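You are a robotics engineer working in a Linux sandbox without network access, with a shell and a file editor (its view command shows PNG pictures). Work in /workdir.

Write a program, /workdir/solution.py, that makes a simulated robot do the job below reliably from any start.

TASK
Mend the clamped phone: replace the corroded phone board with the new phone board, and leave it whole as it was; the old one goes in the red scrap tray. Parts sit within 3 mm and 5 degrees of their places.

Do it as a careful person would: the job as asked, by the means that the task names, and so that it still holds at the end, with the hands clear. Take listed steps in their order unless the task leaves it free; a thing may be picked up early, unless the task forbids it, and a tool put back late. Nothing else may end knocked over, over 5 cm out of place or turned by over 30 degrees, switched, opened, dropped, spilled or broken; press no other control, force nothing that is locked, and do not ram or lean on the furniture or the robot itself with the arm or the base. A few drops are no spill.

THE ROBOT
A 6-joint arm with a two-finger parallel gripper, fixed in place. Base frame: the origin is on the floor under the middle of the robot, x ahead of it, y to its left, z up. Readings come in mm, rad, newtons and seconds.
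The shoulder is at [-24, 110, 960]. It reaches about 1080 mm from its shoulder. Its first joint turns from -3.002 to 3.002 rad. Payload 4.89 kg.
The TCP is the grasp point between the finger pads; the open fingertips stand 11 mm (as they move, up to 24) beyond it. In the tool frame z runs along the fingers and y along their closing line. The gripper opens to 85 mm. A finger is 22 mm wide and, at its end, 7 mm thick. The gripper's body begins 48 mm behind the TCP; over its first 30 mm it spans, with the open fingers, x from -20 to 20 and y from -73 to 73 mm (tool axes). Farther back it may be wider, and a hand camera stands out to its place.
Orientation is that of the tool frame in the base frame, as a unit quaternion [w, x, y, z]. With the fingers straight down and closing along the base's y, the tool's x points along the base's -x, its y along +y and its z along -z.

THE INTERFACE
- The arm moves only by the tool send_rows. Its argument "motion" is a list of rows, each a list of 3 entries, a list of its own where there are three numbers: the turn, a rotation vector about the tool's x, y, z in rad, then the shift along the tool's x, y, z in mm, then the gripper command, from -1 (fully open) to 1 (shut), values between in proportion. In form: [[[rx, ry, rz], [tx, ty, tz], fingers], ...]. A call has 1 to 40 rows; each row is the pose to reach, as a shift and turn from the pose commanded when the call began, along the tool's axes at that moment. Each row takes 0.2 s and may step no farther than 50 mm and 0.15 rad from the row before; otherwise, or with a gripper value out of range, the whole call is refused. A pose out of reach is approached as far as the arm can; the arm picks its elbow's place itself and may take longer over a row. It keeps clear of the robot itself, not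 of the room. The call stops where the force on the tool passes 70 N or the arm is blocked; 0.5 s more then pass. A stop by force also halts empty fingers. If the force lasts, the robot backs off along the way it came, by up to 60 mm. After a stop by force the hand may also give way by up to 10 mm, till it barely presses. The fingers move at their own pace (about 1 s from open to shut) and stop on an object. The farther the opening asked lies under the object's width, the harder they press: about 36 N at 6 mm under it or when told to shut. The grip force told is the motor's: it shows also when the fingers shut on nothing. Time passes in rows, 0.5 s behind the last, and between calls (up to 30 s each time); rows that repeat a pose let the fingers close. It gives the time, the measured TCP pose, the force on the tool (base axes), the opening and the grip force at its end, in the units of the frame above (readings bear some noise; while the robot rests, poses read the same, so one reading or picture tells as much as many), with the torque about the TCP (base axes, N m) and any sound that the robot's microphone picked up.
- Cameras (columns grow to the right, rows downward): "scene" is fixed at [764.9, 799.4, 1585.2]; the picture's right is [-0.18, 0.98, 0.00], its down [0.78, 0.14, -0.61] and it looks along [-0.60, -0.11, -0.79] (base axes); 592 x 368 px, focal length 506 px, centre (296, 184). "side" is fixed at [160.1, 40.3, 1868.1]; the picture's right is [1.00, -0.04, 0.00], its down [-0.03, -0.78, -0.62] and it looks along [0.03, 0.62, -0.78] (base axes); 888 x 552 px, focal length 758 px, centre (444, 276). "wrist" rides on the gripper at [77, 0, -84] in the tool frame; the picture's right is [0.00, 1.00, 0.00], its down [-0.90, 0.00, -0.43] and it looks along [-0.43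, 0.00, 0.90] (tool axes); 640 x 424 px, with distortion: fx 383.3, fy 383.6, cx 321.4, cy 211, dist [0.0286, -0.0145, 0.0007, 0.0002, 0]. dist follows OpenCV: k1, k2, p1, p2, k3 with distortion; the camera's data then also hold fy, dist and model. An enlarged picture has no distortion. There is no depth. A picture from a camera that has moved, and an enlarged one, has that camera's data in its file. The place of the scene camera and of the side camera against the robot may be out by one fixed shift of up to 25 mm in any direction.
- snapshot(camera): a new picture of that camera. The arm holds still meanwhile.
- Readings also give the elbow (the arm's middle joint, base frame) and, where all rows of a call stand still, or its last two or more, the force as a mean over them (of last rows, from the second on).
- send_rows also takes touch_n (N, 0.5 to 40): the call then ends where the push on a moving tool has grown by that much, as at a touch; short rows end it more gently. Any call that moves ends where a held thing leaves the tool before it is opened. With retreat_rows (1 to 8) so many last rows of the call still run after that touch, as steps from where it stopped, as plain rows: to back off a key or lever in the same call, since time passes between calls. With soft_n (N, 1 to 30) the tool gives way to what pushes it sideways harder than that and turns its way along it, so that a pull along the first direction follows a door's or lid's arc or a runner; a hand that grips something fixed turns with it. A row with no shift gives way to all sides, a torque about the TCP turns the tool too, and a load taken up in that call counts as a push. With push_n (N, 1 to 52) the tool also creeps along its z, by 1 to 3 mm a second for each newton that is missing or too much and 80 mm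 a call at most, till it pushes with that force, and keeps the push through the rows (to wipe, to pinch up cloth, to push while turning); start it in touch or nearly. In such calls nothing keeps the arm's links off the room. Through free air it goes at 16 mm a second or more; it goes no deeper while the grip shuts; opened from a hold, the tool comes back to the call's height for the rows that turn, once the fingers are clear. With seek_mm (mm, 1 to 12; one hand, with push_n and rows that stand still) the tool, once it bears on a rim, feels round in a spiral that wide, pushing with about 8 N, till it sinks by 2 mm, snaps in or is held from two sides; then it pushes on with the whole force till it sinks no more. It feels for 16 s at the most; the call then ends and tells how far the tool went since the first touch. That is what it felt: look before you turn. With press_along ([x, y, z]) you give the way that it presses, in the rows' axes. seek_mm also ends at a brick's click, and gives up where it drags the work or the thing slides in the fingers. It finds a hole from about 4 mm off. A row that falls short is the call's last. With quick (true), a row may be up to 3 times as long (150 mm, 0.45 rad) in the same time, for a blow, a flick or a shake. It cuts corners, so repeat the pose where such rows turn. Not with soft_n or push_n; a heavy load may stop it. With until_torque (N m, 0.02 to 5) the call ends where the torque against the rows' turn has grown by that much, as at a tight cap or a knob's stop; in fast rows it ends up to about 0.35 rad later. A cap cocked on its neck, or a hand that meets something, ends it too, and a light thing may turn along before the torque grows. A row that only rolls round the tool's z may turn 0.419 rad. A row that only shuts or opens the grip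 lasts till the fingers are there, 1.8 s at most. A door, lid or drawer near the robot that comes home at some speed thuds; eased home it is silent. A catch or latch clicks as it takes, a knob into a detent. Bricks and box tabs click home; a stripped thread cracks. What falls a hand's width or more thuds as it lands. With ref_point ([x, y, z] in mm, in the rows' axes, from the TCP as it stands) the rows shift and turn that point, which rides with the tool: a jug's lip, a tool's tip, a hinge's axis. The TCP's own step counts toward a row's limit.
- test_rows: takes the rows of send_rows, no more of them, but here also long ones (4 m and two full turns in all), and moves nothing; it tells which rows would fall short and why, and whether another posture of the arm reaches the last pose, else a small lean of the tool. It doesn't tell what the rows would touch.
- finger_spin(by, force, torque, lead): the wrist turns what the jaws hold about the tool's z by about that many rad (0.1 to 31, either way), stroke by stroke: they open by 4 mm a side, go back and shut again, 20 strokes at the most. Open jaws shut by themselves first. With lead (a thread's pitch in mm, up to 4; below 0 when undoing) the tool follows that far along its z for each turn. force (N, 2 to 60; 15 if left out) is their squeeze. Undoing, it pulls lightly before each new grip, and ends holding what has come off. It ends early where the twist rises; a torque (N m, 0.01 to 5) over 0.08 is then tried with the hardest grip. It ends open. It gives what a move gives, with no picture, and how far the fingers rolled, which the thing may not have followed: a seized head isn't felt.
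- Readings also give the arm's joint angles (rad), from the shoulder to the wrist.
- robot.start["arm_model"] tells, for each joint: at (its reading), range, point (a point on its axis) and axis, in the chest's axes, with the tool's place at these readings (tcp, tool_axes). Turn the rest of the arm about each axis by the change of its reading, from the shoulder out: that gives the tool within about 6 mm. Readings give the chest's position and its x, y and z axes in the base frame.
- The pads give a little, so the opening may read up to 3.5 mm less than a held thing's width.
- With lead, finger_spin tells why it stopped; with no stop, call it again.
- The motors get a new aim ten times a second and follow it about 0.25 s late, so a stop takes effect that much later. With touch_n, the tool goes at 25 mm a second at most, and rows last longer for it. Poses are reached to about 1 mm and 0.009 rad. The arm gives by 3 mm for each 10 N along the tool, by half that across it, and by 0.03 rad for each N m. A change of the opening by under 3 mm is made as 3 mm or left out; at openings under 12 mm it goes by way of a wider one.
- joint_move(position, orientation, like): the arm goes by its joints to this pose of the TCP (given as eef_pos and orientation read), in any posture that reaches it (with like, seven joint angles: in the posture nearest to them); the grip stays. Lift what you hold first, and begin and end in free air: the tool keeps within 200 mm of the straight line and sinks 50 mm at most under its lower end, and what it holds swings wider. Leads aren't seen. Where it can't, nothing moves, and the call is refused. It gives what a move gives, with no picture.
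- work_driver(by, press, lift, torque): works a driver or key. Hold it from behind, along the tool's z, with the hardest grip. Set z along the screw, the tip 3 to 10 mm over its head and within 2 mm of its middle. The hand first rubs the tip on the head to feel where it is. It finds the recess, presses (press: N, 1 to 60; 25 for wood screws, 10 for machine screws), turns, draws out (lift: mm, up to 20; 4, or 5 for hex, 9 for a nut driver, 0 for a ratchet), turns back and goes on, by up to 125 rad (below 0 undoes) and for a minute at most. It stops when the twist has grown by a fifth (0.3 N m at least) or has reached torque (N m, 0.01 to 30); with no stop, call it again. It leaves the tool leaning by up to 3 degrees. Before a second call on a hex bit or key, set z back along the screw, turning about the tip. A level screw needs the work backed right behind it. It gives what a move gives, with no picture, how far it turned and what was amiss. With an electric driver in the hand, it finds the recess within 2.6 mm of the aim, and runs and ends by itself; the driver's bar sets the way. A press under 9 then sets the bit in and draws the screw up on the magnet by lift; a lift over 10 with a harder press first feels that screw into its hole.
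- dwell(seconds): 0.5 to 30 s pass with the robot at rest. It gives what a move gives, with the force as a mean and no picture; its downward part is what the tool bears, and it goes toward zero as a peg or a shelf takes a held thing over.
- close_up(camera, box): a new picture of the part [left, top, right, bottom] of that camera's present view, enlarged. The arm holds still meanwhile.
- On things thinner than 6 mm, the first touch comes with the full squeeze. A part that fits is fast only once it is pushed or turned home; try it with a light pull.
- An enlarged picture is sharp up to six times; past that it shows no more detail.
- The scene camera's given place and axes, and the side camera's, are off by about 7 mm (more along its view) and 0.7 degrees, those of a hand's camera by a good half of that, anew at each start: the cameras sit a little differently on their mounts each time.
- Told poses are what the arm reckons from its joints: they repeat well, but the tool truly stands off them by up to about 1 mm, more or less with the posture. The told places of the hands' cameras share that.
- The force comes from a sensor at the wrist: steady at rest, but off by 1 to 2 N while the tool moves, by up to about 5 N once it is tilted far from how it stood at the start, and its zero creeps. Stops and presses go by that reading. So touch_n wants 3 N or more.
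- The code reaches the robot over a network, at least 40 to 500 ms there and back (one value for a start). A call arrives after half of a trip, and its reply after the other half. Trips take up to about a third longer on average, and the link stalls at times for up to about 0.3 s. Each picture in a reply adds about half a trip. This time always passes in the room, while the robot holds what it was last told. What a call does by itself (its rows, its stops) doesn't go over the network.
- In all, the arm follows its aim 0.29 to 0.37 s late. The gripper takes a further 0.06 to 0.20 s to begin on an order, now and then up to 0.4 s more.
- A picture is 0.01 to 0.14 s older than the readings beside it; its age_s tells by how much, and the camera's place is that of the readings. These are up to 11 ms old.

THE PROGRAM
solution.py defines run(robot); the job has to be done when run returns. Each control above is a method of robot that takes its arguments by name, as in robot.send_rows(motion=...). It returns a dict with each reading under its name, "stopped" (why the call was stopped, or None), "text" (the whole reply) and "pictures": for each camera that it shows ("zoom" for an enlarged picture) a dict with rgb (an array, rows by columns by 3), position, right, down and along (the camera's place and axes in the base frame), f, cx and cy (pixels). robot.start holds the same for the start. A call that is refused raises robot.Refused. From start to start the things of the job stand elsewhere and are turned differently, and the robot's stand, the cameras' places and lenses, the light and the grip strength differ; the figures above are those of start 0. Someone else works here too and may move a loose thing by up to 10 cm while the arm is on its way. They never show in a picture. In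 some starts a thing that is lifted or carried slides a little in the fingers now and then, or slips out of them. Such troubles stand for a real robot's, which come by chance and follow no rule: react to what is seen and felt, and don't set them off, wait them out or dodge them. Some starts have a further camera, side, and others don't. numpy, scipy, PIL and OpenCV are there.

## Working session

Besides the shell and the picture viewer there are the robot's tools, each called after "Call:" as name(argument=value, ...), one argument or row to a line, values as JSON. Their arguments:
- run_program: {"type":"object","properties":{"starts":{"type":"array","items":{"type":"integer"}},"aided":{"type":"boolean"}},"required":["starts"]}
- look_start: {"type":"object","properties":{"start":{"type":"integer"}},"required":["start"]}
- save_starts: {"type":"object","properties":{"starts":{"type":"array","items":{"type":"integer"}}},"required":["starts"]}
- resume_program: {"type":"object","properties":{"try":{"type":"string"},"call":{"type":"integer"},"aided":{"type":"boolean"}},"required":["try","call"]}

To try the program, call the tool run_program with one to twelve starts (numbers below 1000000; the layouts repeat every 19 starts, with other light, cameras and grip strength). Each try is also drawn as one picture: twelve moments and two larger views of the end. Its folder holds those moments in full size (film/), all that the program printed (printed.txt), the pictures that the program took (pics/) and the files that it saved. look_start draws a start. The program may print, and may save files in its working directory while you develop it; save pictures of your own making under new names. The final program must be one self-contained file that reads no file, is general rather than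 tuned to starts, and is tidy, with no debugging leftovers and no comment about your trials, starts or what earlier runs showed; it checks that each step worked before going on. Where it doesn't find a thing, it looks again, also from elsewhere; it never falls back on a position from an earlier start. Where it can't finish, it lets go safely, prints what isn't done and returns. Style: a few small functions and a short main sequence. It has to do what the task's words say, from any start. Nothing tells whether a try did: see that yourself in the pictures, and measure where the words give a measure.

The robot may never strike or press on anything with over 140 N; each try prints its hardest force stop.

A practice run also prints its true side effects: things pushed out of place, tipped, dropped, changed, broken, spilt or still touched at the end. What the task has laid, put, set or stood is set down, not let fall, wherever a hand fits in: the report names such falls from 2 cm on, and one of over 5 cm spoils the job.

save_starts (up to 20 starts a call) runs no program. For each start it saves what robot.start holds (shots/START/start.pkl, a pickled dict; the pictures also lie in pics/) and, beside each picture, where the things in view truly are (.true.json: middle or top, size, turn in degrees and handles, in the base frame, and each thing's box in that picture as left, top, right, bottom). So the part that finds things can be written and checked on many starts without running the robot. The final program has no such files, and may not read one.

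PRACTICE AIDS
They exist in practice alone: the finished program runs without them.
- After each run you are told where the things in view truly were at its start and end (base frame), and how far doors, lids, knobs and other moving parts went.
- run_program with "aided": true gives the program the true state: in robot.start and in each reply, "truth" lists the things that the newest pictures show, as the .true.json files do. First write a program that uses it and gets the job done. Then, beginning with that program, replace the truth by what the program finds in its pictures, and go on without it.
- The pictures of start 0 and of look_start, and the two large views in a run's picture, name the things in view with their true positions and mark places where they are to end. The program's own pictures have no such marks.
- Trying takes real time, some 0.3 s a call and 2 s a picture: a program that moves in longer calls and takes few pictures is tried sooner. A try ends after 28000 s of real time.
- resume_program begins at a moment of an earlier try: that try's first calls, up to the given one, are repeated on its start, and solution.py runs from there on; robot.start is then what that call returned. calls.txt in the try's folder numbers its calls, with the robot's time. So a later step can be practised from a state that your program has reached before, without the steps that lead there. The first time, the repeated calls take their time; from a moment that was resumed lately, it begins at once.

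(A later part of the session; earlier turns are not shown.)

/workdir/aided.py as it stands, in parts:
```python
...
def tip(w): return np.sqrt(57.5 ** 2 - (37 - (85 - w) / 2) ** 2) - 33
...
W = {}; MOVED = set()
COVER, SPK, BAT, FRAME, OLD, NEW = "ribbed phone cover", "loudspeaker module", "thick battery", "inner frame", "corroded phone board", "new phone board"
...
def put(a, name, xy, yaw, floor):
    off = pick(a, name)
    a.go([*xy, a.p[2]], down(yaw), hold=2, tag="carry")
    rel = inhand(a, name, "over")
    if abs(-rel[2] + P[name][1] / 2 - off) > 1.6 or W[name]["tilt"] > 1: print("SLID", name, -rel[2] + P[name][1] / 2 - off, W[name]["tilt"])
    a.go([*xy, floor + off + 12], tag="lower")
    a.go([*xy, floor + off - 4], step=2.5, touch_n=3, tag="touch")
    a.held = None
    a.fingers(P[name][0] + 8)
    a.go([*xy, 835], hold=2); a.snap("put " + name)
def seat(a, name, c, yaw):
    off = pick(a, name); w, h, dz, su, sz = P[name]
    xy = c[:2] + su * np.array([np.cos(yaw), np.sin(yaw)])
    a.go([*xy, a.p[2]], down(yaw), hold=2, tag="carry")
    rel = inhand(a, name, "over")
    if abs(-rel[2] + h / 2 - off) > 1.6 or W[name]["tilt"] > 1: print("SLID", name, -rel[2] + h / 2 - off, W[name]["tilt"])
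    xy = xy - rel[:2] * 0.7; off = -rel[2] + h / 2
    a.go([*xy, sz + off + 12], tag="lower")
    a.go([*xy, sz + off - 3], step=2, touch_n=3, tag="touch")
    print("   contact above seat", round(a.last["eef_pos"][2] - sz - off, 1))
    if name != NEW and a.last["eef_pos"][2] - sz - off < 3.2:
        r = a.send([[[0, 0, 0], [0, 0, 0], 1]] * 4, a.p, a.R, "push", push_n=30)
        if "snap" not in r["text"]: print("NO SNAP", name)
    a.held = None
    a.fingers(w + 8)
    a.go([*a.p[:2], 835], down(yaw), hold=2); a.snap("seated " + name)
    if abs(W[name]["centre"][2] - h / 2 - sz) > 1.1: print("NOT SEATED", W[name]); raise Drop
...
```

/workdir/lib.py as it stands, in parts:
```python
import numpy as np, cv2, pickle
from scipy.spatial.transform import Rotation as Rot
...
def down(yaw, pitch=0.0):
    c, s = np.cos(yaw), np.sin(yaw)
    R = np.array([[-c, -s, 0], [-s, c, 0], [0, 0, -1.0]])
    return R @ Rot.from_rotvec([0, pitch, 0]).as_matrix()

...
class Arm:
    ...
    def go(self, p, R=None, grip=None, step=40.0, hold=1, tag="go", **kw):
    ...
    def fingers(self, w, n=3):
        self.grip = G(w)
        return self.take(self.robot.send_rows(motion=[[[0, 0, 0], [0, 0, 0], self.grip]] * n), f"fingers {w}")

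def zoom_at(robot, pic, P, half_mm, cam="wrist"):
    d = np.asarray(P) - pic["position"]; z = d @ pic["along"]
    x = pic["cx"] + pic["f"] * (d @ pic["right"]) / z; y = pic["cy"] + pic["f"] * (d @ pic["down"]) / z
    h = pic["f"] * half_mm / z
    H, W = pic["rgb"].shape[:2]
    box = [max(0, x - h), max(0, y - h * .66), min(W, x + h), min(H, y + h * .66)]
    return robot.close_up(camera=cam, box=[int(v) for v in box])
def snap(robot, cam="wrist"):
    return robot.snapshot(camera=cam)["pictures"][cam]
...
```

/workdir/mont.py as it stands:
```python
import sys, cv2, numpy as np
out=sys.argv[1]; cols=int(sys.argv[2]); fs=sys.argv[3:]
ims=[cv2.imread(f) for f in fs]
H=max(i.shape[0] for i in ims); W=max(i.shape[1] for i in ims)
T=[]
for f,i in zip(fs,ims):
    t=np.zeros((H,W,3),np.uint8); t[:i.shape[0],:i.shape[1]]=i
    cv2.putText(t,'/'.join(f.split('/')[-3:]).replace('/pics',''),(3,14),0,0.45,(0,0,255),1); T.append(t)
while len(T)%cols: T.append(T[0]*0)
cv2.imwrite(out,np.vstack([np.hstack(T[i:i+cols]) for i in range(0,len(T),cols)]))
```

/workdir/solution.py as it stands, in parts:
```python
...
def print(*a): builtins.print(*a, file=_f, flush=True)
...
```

```bash
cd /workdir; grep -B8 -A3 "NO SNAP" runs/014_start0/log.txt runs/014_start9/log.txt -h | cut -c1-150 | grep -vE "lift|pull|go "; grep -h -A4 "contact above seat 3.6" runs/014_start8/log.txt | cut -c1-150
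cat > body.py <<'EOF'
def run(robot):
    a = Arm(robot)
    pic = robot.start["pictures"]["scene"]; cam = pic["position"]
    # hold the hand level with the closing line across the view
    P = cam + pic["along"] * 600
    x = -pic["along"]; y = -pic["right"]; z = np.cross(x, y)
    if z[2] > 0: y = -y; z = -z
    R = np.column_stack([x, y, z]); print(R, P)
    a.go(a.p * 0.3 + 0.7 * P + [0, 0, 0], down(np.radians(90)))
    a.go(P, R, hold=3)
    for w in (48, 68):
        a.fingers(w)
        pic = snap(robot, "scene")
        zoom_at(robot, pic, P - 10 * z, 75, "scene")
    a.fingers(0); zoom_at(robot, pic, P - 10 * z, 75, "scene")
    zoom_at(robot, pic, P - 100 * z, 260, "scene")
EOF
sed -i 's/^import numpy as np, cv2, pickle/import numpy as np, cv2, pickle, builtins\n_f = open("log.txt", "w")\ndef print(*a): builtins.print(*a, file=_f, flush=True)/' lib.py; cat lib.py body.py > solution.py
```

```text
  carry    t=259.6 p=[356.  868.2 815.5] err=[ 0.5 -0.3 -0.1] F=[0.5, 0.9, -0.1] w=36.0 g=36.2  []
   in hand loudspeaker module [  1.5   0.5 -18.6] 0
  lower    t=261.5 p=[354.9 867.8 809.7] err=[ 0.4 -0.4 -0.9] F=[0.7, -0.5, 0.9] w=36.0 g=36.0  []
  touch    t=263.6 p=[355.  868.2 801.5] err=[0.5 0.  5.9] F=[0.0, 1.4, 0.1] w=36.0 g=36.1 stopped in row 7: the force on the tool changed by []
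   contact above seat 2.9
  push     t=265.3 p=[354.7 868.1 799.7] err=[ 0.2 -0.1 -1.8] F=[-2.3, -3.3, 27.1] w=36.0 g=35.7  []
NO SNAP loudspeaker module
  fing44   t=267.7 p=[354.7 868.1 800.1] err=[0.  0.  0.4] F=[-0.1, 0.1, 0.9] w=44.7 g=0.3  []
--
  carry    t=266.7 p=[461.4 762.2 814.6] err=[-0.1 -0.3 -0.2] F=[-0.3, -0.5, -0.1] w=36.0 g=32.1  []
   in hand loudspeaker module [  0.5   1.5 -17.8] 0
  lower    t=268.6 p=[461.1 760.8 809.2] err=[-0.1 -0.7 -0.6] F=[-0.1, -0.1, -0.2] w=36.0 g=31.4  []
  touch    t=270.9 p=[461.3 761.2 799.6] err=[ 0.1 -0.3  4.8] F=[-0.3, 0.5, 0.2] w=36.0 g=31.6 stopped in row 8: the force on the tool changed by []
   contact above seat 1.8
  push     t=272.7 p=[461.3 761.2 798.8] err=[ 0.1 -0.3 -0.8] F=[-5.0, -6.0, 28.1] w=36.0 g=31.6  []
NO SNAP loudspeaker module
  fing44   t=275.2 p=[461.9 761.5 799.4] err=[0.6 0.3 0.6] F=[-0.1, 0.1, -0.1] w=44.0 g=0.0  []
   contact above seat 3.6
  fing50   t=205.8 p=[351.3 653.4 800.9] err=[ 0.5 -0.1  0. ] F=[-0.1, 0.0, 0.6] w=49.9 g=0.1  []
  go       t=207.3 p=[351.3 653.4 835. ] err=[ 0.5 -0.1  0. ] F=[0.2, 0.1, -0.3] w=49.9 g=0.1  []
  go       t=208.6 p=[351.4 653.4 834.9] err=[ 0.6 -0.1 -0.1] F=[0.0, 0.0, -0.1] w=49.9 g=0.1  []
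  go       t=211.1 p=[502.3 549.3 835.2] err=[0.3 0.3 0.2] F=[-0.4, 0.4, 0.1] w=85.0 g=0.1  []
```

Call:
run_program(
  starts=[8],
  aided=true,
)

```text
start 8: the program ran to its end; ended at 15 s after 11 calls; force stops 0; side effects: none; picture: runs/015_start8/film.png
truly, at the start (base frame, mm): new phone board middle [379.0, 473.0, 763.0], turned 8.0 degrees; inner frame middle [364.0, 666.0, 774.0], turned 45.0 degrees; ribbed phone cover middle [364.0, 666.0, 781.0], turned 45.0 degrees; red scrap tray top [126.0, 517.0, 754.0], turned 43.0 degrees; red scrap tray middle [126.0, 517.0, 760.0], turned 43.0 degrees
truly, at the end (base frame, mm): new phone board middle [379.0, 473.0, 763.0], turned 8.0 degrees; inner frame middle [364.0, 666.0, 774.0], turned 45.0 degrees; ribbed phone cover middle [364.0, 666.0, 781.0], turned 45.0 degrees; red scrap tray top [126.0, 517.0, 754.0], turned 43.0 degrees; tall cell comb middle [590.0, 828.0, 762.0], turned 135.0 degrees
```

```bash
cd /workdir; cut -c1-150 runs/015_start8/log.txt; P=runs/015_start8/pics; python3 mont.py view/m1.png 2 $P/*zoom.png; cat $(ls $P/*zoom.json | head -1)
```

```text
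           t=0.0 p=[ 344.2  278.9 1054.5] yaw=0.11 tilt=[-0.11 -0.  ] F=[0.0, 0.0, 0.0] T=[0.0, 0.0, 0.0] w=85.0 g=0.1 []
[[ 0.85 -0.    0.52]
 [-0.   -1.   -0.  ]
 [ 0.52 -0.   -0.85]] [ 510.02  525.28 1028.74]
go         t=3.7 p=[ 460.3  450.9 1036.6] yaw=89.84 tilt=[-0.16  0.  ] F=[-0.1, -0.3, 0.0] T=[0.04, -0.03, 0.01] w=85.0 g=0.1 []
go         t=7.8 p=[ 510.2  525.5 1028.9] yaw=-179.74 tilt=[30.19  0.06] F=[-0.5, -1.2, 0.4] T=[0.11, -0.04, 0.09] w=85.0 g=0.1 ['mean force: [-0.35, 
fingers 48 t=9.8 p=[ 510.2  525.5 1028.9] yaw=-179.74 tilt=[30.19  0.06] F=[-0.3, -1.1, 0.5] T=[0.11, -0.02, 0.09] w=48.4 g=0.0 ['mean force: [-0.51, 
fingers 68 t=11.8 p=[ 510.2  525.5 1028.9] yaw=-179.74 tilt=[30.19  0.06] F=[-0.4, -0.9, 0.5] T=[0.08, -0.02, 0.07] w=68.2 g=0.1 ['mean force: [-0.54,
fingers 0  t=14.4 p=[ 510.2  525.5 1028.9] yaw=-179.74 tilt=[30.19  0.06] F=[-0.6, -1.0, 0.4] T=[0.09, -0.06, 0.09] w=0.0 g=25.6 ['mean force: [-0.53,
{"position": [1021.4, 525.1, 1342.6], "right": [0.0003, 1.0, 0.0], "down": [0.5231, -0.0002, -0.8523], "along": [-0.8523, 0.0003, -0.5231], "f": 2214.7, "cx": 298.2, "cy": 223.4, "age_s": 0.038}
```

View /workdir/view/m1.png

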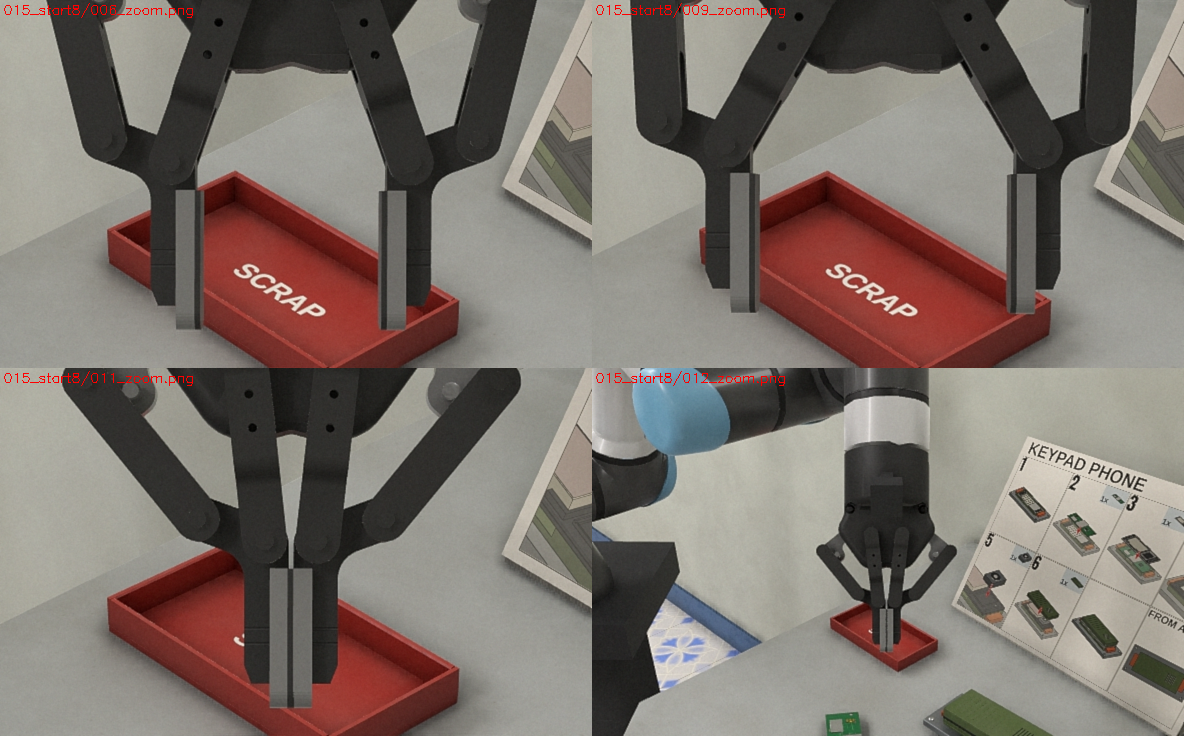

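```bash
cd /workdir; python3 - <<'EOF'
import pickle
for s in (0,8,9):
    for e in pickle.load(open(f'runs/014_start{s}/log.pkl','rb')):
        if e['tag'] in ('seated loudspeaker module',): print(s,[(t['name'][:8],t['centre'],t['yaw'],t['tilt'],t['foot_top_z']) for t in e['truth'] if t['name'][:5] in ('louds','thick')])
s=open('aided.py').read()
s=s.replace('''    a.go([*xy, floor + off - 4], step=2.5, touch_n=3, tag="touch")
    a.held = None
    a.fingers(P[name][0] + 8)''','''    a.go([*xy, floor + off - 4 if name != OLD else 762.5 + tip(44)], step=2.5, touch_n=3, tag="touch")
    a.held = None
    a.fingers(P[name][0] + (8 if name != OLD else 3.5))''')
s=s.replace('sz - off < 3.2','sz - off < 4.2')
s=s.replace('''    a.go([*xy, 835], hold=2); a.snap("put " + name)''','''    a.go([*xy, 835], hold=2); a.snap("put " + name); print("  put", W[name]["centre"], W[name]["yaw"])''')
open('aided.py','w').write(s)
EOF
cp aided.py solution.py
```

```text
0 [('thick ba', [316.0, 829.0, 780.0], 45.0, 0, [775.0, 785.0]), ('loudspea', [356.0, 869.0, 781.0], 45.0, 0, [776.0, 786.0])]
8 [('thick ba', [351.0, 653.0, 781.0], 45.0, 0, [776.0, 786.0]), ('loudspea', [391.0, 692.0, 780.0], 45.0, 0, [775.0, 785.0])]
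9 [('thick ba', [422.0, 723.0, 780.0], 45.0, 0, [775.0, 785.0]), ('loudspea', [462.0, 763.0, 781.0], 45.0, 0, [776.0, 786.0])]
```

Call:
run_program(
  starts=[1,2,3,4,5,6,7,10,11,12,13,14],
  aided=true,
)

```text
start 1: the program ran to its end; ended at 305 s after 191 calls; force stops 0; side effects: none; picture: runs/016_start1/film.png
truly, at the start (base frame, mm): new phone board middle [323.0, 585.0, 763.0], turned 19.0 degrees; inner frame middle [329.0, 771.0, 774.0], turned 45.0 degrees; ribbed phone cover middle [329.0, 771.0, 781.0], turned 45.0 degrees; red scrap tray top [76.0, 643.0, 754.0], turned 19.0 degrees
truly, at the end (base frame, mm): new phone board middle [329.0, 772.0, 770.0], turned 45.0 degrees; inner frame middle [329.0, 771.0, 774.0], turned 45.0 degrees; ribbed phone cover middle [329.0, 771.0, 781.0], turned 45.0 degrees; corroded phone board middle [76.0, 643.0, 756.0], turned 19.0 degrees; red scrap tray top [76.0, 643.0, 754.0], turned 19.0 degrees; board rest middle [323.0, 585.0, 755.0], turned 19.0 degrees; phone leaflet middle [138.0, 975.0, 883.0], turned 46.0 degrees; tall cell comb middle [555.0, 934.0, 762.0], turned 135.0 degrees; red scrap tray middle [76.0, 643.0, 760.0], turned 19.0 degrees; flat cell comb middle [463.0, 1026.0, 754.0], turned 135.0 degrees; power bank base middle [619.0, 1061.0, 800.0], turned 45.0 degrees; charge board middle [541.0, 1139.0, 766.0], turned 45.0 degrees

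start 2: the program ran to its end; ended at 260 s after 191 calls; force stops 0; side effects: none; picture: runs/016_start2/film.png
truly, at the start (base frame, mm): new phone board middle [411.0, 479.0, 763.0], turned 42.0 degrees; inner frame middle [435.0, 736.0, 774.0], turned 45.0 degrees; ribbed phone cover middle [435.0, 736.0, 781.0], turned 45.0 degrees; red scrap tray top [223.0, 679.0, 754.0], turned 28.0 degrees; red scrap tray middle [223.0, 679.0, 760.0], turned 28.0 degrees; phone leaflet middle [149.0, 874.0, 883.0], turned 44.0 degrees; board rest middle [411.0, 479.0, 755.0], turned 42.0 degrees
truly, at the end (base frame, mm): new phone board middle [435.0, 737.0, 770.0], turned 45.0 degrees; inner frame middle [435.0, 736.0, 774.0], turned 45.0 degrees; ribbed phone cover middle [435.0, 736.0, 781.0], turned 45.0 degrees; corroded phone board middle [223.0, 680.0, 756.0], turned 28.0 degrees; red scrap tray top [223.0, 679.0, 754.0], turned 28.0 degrees; red scrap tray middle [223.0, 679.0, 760.0], turned 28.0 degrees; board rest middle [411.0, 479.0, 755.0], turned 42.0 degrees; tall cell comb middle [661.0, 899.0, 762.0], turned 135.0 degrees; phone leaflet middle [149.0, 874.0, 883.0], turned 44.0 degrees; flat cell comb middle [569.0, 991.0, 754.0], turned 135.0 degrees; power bank base middle [725.0, 1026.0, 800.0], turned 45.0 degrees; charge board middle [647.0, 1104.0, 766.0], turned 45.0 degrees; short board rest middle [647.0, 1104.0, 755.0], turned 45.0 degrees

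start 3: the program ran to its end; ended at 279 s after 191 calls; force stops 0; side effects: none; picture: runs/016_start3/film.png
truly, at the start (base frame, mm): new phone board middle [204.0, 607.0, 763.0], turned 49.0 degrees; inner frame middle [329.0, 771.0, 774.0], turned 45.0 degrees; ribbed phone cover middle [329.0, 771.0, 781.0], turned 45.0 degrees; red scrap tray top [336.0, 461.0, 754.0], turned 65.0 degrees; phone leaflet middle [160.0, 915.0, 883.0], turned 30.0 degrees
truly, at the end (base frame, mm): new phone board middle [329.0, 771.0, 770.0], turned 45.0 degrees; inner frame middle [329.0, 771.0, 774.0], turned 45.0 degrees; ribbed phone cover middle [329.0, 771.0, 781.0], turned 45.0 degrees; corroded phone board middle [336.0, 461.0, 756.0], turned 65.0 degrees; red scrap tray top [336.0, 461.0, 754.0], turned 65.0 degrees; phone leaflet middle [160.0, 915.0, 883.0], turned 30.0 degrees; board rest middle [204.0, 607.0, 755.0], turned 49.0 degrees; tall cell comb middle [555.0, 934.0, 762.0], turned 135.0 degrees; flat cell comb middle [463.0, 1026.0, 754.0], turned 135.0 degrees; red scrap tray middle [336.0, 461.0, 760.0], turned 65.0 degrees; power bank base middle [619.0, 1061.0, 800.0], turned 45.0 degrees; charge board middle [541.0, 1139.0, 766.0], turned 45.0 degrees

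start 4: the program ran to its end; ended at 274 s after 191 calls; force stops 0; side effects: none; picture: runs/016_start4/film.png
truly, at the start (base frame, mm): new phone board middle [210.0, 625.0, 763.0], turned 17.0 degrees; inner frame middle [329.0, 842.0, 774.0], turned 45.0 degrees; ribbed phone cover middle [329.0, 842.0, 781.0], turned 45.0 degrees; red scrap tray top [113.0, 732.0, 754.0], turned 25.0 degrees
truly, at the end (base frame, mm): new phone board middle [329.0, 842.0, 770.0], turned 45.0 degrees; inner frame middle [329.0, 842.0, 774.0], turned 45.0 degrees; ribbed phone cover middle [329.0, 842.0, 781.0], turned 45.0 degrees; corroded phone board middle [113.0, 733.0, 756.0], turned 25.0 degrees; red scrap tray top [113.0, 732.0, 754.0], turned 25.0 degrees; red scrap tray middle [113.0, 732.0, 760.0], turned 25.0 degrees; board rest middle [210.0, 625.0, 755.0], turned 17.0 degrees; phone leaflet middle [69.0, 992.0, 883.0], turned 38.0 degrees; tall cell comb middle [555.0, 1005.0, 762.0], turned 135.0 degrees; flat cell comb middle [463.0, 1097.0, 754.0], turned 135.0 degrees; power bank base middle [619.0, 1132.0, 800.0], turned 45.0 degrees; charge board middle [541.0, 1210.0, 766.0], turned 45.0 degrees

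start 5: the program ran to its end; ended at 257 s after 191 calls; force stops 0; side effects: none; picture: runs/016_start5/film.png
truly, at the start (base frame, mm): new phone board middle [344.0, 621.0, 763.0], turned 68.0 degrees; inner frame middle [364.0, 807.0, 774.0], turned 45.0 degrees; ribbed phone cover middle [364.0, 807.0, 781.0], turned 45.0 degrees; red scrap tray top [131.0, 681.0, 754.0], turned 33.0 degrees; red scrap tray middle [131.0, 681.0, 760.0], turned 33.0 degrees
truly, at the end (base frame, mm): new phone board middle [364.0, 808.0, 770.0], turned 45.0 degrees; inner frame middle [364.0, 807.0, 774.0], turned 45.0 degrees; ribbed phone cover middle [364.0, 807.0, 781.0], turned 45.0 degrees; corroded phone board middle [131.0, 681.0, 756.0], turned 33.0 degrees; red scrap tray top [131.0, 681.0, 754.0], turned 33.0 degrees; board rest middle [344.0, 621.0, 755.0], turned 68.0 degrees; phone leaflet middle [139.0, 957.0, 883.0], turned 45.0 degrees; red scrap tray middle [131.0, 681.0, 760.0], turned 33.0 degrees; tall cell comb middle [590.0, 970.0, 762.0], turned 135.0 degrees; flat cell comb middle [498.0, 1062.0, 754.0], turned 135.0 degrees; power bank base middle [654.0, 1097.0, 800.0], turned 45.0 degrees; charge board middle [576.0, 1175.0, 766.0], turned 45.0 degrees

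start 6: the program ran to its end; ended at 253 s after 191 calls; force stops 0; side effects: none; picture: runs/016_start6/film.png
truly, at the start (base frame, mm): new phone board middle [389.0, 601.0, 763.0], turned 52.0 degrees; inner frame middle [400.0, 771.0, 774.0], turned 45.0 degrees; ribbed phone cover middle [400.0, 771.0, 781.0], turned 45.0 degrees; red scrap tray top [198.0, 738.0, 754.0], turned 28.0 degrees
truly, at the end (base frame, mm): new phone board middle [400.0, 772.0, 770.0], turned 45.0 degrees; inner frame middle [400.0, 771.0, 774.0], turned 45.0 degrees; ribbed phone cover middle [400.0, 771.0, 781.0], turned 45.0 degrees; red scrap tray top [198.0, 738.0, 754.0], turned 28.0 degrees; board rest middle [389.0, 601.0, 755.0], turned 52.0 degrees; red scrap tray middle [198.0, 738.0, 760.0], turned 28.0 degrees; flat cell comb middle [534.0, 1026.0, 754.0], turned 135.0 degrees; phone leaflet middle [67.0, 868.0, 883.0], turned 45.0 degrees

start 7: the program ran to its end; ended at 251 s after 191 calls; force stops 0; side effects: none; picture: runs/016_start7/film.png
truly, at the start (base frame, mm): new phone board middle [112.0, 677.0, 763.0], turned 20.0 degrees; inner frame middle [258.0, 842.0, 774.0], turned 45.0 degrees; ribbed phone cover middle [258.0, 842.0, 781.0], turned 45.0 degrees; red scrap tray top [154.0, 887.0, 754.0], turned -131.0 degrees
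truly, at the end (base frame, mm): new phone board middle [258.0, 843.0, 770.0], turned 45.0 degrees; inner frame middle [258.0, 842.0, 774.0], turned 45.0 degrees; ribbed phone cover middle [258.0, 842.0, 781.0], turned 45.0 degrees; corroded phone board middle [154.0, 887.0, 756.0], turned 49.0 degrees; red scrap tray top [154.0, 887.0, 754.0], turned -131.0 degrees; red scrap tray middle [154.0, 887.0, 760.0], turned -131.0 degrees; board rest middle [112.0, 677.0, 755.0], turned 20.0 degrees; phone leaflet middle [-1.0, 993.0, 883.0], turned 49.0 degrees; tall cell comb middle [484.0, 1005.0, 762.0], turned 135.0 degrees; flat cell comb middle [392.0, 1097.0, 754.0], turned 135.0 degrees

start 10: the program ran to its end; ended at 266 s after 191 calls; force stops 0; side effects: none; picture: runs/016_start10/film.png
truly, at the start (base frame, mm): new phone board middle [248.0, 644.0, 763.0], turned 28.0 degrees; inner frame middle [293.0, 807.0, 774.0], turned 45.0 degrees; ribbed phone cover middle [293.0, 807.0, 781.0], turned 45.0 degrees; red scrap tray top [56.0, 705.0, 754.0], turned 52.0 degrees; red scrap tray middle [56.0, 705.0, 760.0], turned 52.0 degrees
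truly, at the end (base frame, mm): new phone board middle [294.0, 807.0, 770.0], turned 45.0 degrees; inner frame middle [293.0, 807.0, 774.0], turned 45.0 degrees; ribbed phone cover middle [293.0, 807.0, 781.0], turned 45.0 degrees; corroded phone board middle [56.0, 705.0, 756.0], turned 52.0 degrees; red scrap tray top [56.0, 705.0, 754.0], turned 52.0 degrees; board rest middle [248.0, 644.0, 755.0], turned 28.0 degrees; red scrap tray middle [56.0, 705.0, 760.0], turned 52.0 degrees; phone leaflet middle [4.0, 904.0, 883.0], turned 48.0 degrees; tall cell comb middle [520.0, 969.0, 762.0], turned 135.0 degrees; flat cell comb middle [428.0, 1061.0, 754.0], turned 135.0 degrees; power bank base middle [583.0, 1097.0, 800.0], turned 45.0 degrees; charge board middle [506.0, 1175.0, 766.0], turned 45.0 degrees

start 11: the program ran to its end; ended at 264 s after 194 calls; force stops 0; side effects: none; picture: runs/016_start11/film.png
truly, at the start (base frame, mm): new phone board middle [220.0, 504.0, 763.0], turned 23.0 degrees; inner frame middle [329.0, 701.0, 774.0], turned 45.0 degrees; ribbed phone cover middle [329.0, 701.0, 781.0], turned 45.0 degrees; red scrap tray top [131.0, 606.0, 754.0], turned 33.0 degrees; red scrap tray middle [131.0, 606.0, 760.0], turned 33.0 degrees; phone leaflet middle [123.0, 909.0, 883.0], turned 37.0 degrees
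truly, at the end (base frame, mm): new phone board middle [329.0, 701.0, 770.0], turned 45.0 degrees; inner frame middle [329.0, 701.0, 774.0], turned 45.0 degrees; ribbed phone cover middle [329.0, 701.0, 781.0], turned 45.0 degrees; corroded phone board middle [130.0, 607.0, 756.0], turned 33.0 degrees; red scrap tray top [131.0, 606.0, 754.0], turned 33.0 degrees; red scrap tray middle [131.0, 606.0, 760.0], turned 33.0 degrees; board rest middle [220.0, 504.0, 755.0], turned 23.0 degrees; phone leaflet middle [123.0, 909.0, 883.0], turned 37.0 degrees; tall cell comb middle [555.0, 863.0, 762.0], turned 135.0 degrees; flat cell comb middle [463.0, 955.0, 754.0], turned 135.0 degrees; power bank base middle [619.0, 991.0, 800.0], turned 45.0 degrees; charge board middle [541.0, 1068.0, 766.0], turned 45.0 degrees

start 12: the program ran to its end; ended at 271 s after 191 calls; force stops 0; side effects: none; picture: runs/016_start12/film.png
truly, at the start (base frame, mm): new phone board middle [276.0, 534.0, 763.0], turned 31.0 degrees; inner frame middle [293.0, 665.0, 774.0], turned 45.0 degrees; ribbed phone cover middle [293.0, 665.0, 781.0], turned 45.0 degrees; red scrap tray top [99.0, 555.0, 754.0], turned 51.0 degrees; red scrap tray middle [99.0, 555.0, 760.0], turned 51.0 degrees; phone leaflet middle [39.0, 810.0, 883.0], turned 51.0 degrees
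truly, at the end (base frame, mm): new phone board middle [293.0, 665.0, 770.0], turned 45.0 degrees; inner frame middle [293.0, 665.0, 774.0], turned 45.0 degrees; ribbed phone cover middle [293.0, 665.0, 781.0], turned 45.0 degrees; corroded phone board middle [99.0, 556.0, 756.0], turned 51.0 degrees; red scrap tray top [99.0, 555.0, 754.0], turned 51.0 degrees; board rest middle [276.0, 534.0, 755.0], turned 31.0 degrees; red scrap tray middle [99.0, 555.0, 760.0], turned 51.0 degrees; phone leaflet middle [39.0, 810.0, 883.0], turned 51.0 degrees; tall cell comb middle [520.0, 828.0, 762.0], turned 135.0 degrees; flat cell comb middle [428.0, 920.0, 754.0], turned 135.0 degrees; power bank base middle [583.0, 955.0, 800.0], turned 45.0 degrees; charge board middle [506.0, 1033.0, 766.0], turned 45.0 degrees

start 13: the program ran to its end; ended at 305 s after 189 calls; force stops 1, the hardest at 76 N; side effects: none; picture: runs/016_start13/film.png
truly, at the start (base frame, mm): new phone board middle [337.0, 609.0, 763.0], turned 39.0 degrees; inner frame middle [364.0, 807.0, 774.0], turned 45.0 degrees; ribbed phone cover middle [364.0, 807.0, 781.0], turned 45.0 degrees; red scrap tray top [185.0, 715.0, 754.0], turned 34.0 degrees; red scrap tray middle [185.0, 715.0, 760.0], turned 34.0 degrees
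truly, at the end (base frame, mm): new phone board middle [364.0, 807.0, 770.0], turned 45.0 degrees; inner frame middle [364.0, 807.0, 774.0], turned 45.0 degrees; thick battery middle [351.0, 794.0, 780.0], turned 45.0 degrees; loudspeaker module middle [391.0, 834.0, 781.0], turned 45.0 degrees; ribbed phone cover middle [400.0, 774.0, 770.0], turned 45.0 degrees; corroded phone board middle [185.0, 715.0, 756.0], turned 34.0 degrees; red scrap tray top [185.0, 715.0, 754.0], turned 34.0 degrees; red scrap tray middle [185.0, 715.0, 760.0], turned 34.0 degrees; board rest middle [337.0, 609.0, 755.0], turned 39.0 degrees; phone leaflet middle [88.0, 902.0, 883.0], turned 44.0 degrees; tall cell comb middle [590.0, 969.0, 762.0], turned 135.0 degrees; flat cell comb middle [499.0, 1061.0, 754.0], turned 135.0 degrees; power bank base middle [654.0, 1097.0, 800.0], turned 45.0 degrees; charge board middle [576.0, 1175.0, 766.0], turned 45.0 degrees

start 14: the program ran to its end; ended at 259 s after 191 calls; force stops 0; side effects: none; picture: runs/016_start14/film.png
truly, at the start (base frame, mm): new phone board middle [381.0, 556.0, 763.0], turned 54.0 degrees; inner frame middle [364.0, 736.0, 774.0], turned 45.0 degrees; ribbed phone cover middle [364.0, 736.0, 781.0], turned 45.0 degrees; red scrap tray top [129.0, 599.0, 754.0], turned 48.0 degrees
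truly, at the end (base frame, mm): new phone board middle [364.0, 736.0, 770.0], turned 45.0 degrees; inner frame middle [364.0, 736.0, 774.0], turned 45.0 degrees; ribbed phone cover middle [364.0, 736.0, 781.0], turned 45.0 degrees; corroded phone board middle [130.0, 599.0, 756.0], turned 48.0 degrees; red scrap tray top [129.0, 599.0, 754.0], turned 48.0 degrees; board rest middle [381.0, 556.0, 755.0], turned 54.0 degrees; phone leaflet middle [90.0, 861.0, 883.0], turned 49.0 degrees; red scrap tray middle [129.0, 599.0, 760.0], turned 48.0 degrees; tall cell comb middle [590.0, 899.0, 762.0], turned 135.0 degrees; flat cell comb middle [499.0, 991.0, 754.0], turned 135.0 degrees; power bank base middle [654.0, 1026.0, 800.0], turned 45.0 degrees; charge board middle [576.0, 1104.0, 766.0], turned 45.0 degrees
```

```bash
cd /workdir; for d in runs/016*; do echo $d; grep -E "^[A-Z]" $d/log.txt | cut -c1-150; done
```

```text
runs/016_start1
TOPZ 787.3313998778463
NO SNAP loudspeaker module
DONE
runs/016_start10
TOPZ 787.1347931353241
SLID new phone board 4.0 1
NO SNAP loudspeaker module
SLID ribbed phone cover 2.5 0
DONE
runs/016_start11
TOPZ 787.3402097114861
MOVED loudspeaker module [466.0, 584.0, 755.0] 45.0 -> [500.0, 642.0, 755.0] 28.0 t 211.9 pre loudspeaker module
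NO SNAP loudspeaker module
DONE
runs/016_start12
TOPZ 786.9421023705182
NO SNAP loudspeaker module
DONE
runs/016_start13
TOPZ 787.4297685753746
SLID thick battery 5.0 0
NO SNAP loudspeaker module
DROP in carry stopped in row 12: the force on the tool passed its limit at 76 N (the readings are from after the stop); the commanded pose is now the 
LANDED ribbed phone cover u,v,z 2 -49 770.0 yaw 45.0 tilt 31
GAVE UP
runs/016_start14
TOPZ 787.0460184147347
SLID corroded phone board 2.0 0
NO SNAP loudspeaker module
DONE
runs/016_start2
TOPZ 787.5365550980451
NO SNAP loudspeaker module
DONE
runs/016_start3
TOPZ 787.6383606220637
NO SNAP loudspeaker module
SLID ribbed phone cover 2.5 0
DONE
runs/016_start4
TOPZ 787.4383606220637
SLID thick battery 2.0 0
NO SNAP loudspeaker module
DONE
runs/016_start5
TOPZ 787.1365550980452
SLID thick battery 2.0 0
NO SNAP loudspeaker module
SLID ribbed phone cover 2.5 0
DONE
runs/016_start6
TOPZ 787.7251359288255
SLID thick battery 3.0 0
SLID thick battery 2.0 0
NO SNAP loudspeaker module
DONE
runs/016_start7
TOPZ 787.3365550980451
SLID thick battery 6.0 0
NO SNAP loudspeaker module
SLID ribbed phone cover 2.5 0
DONE
```

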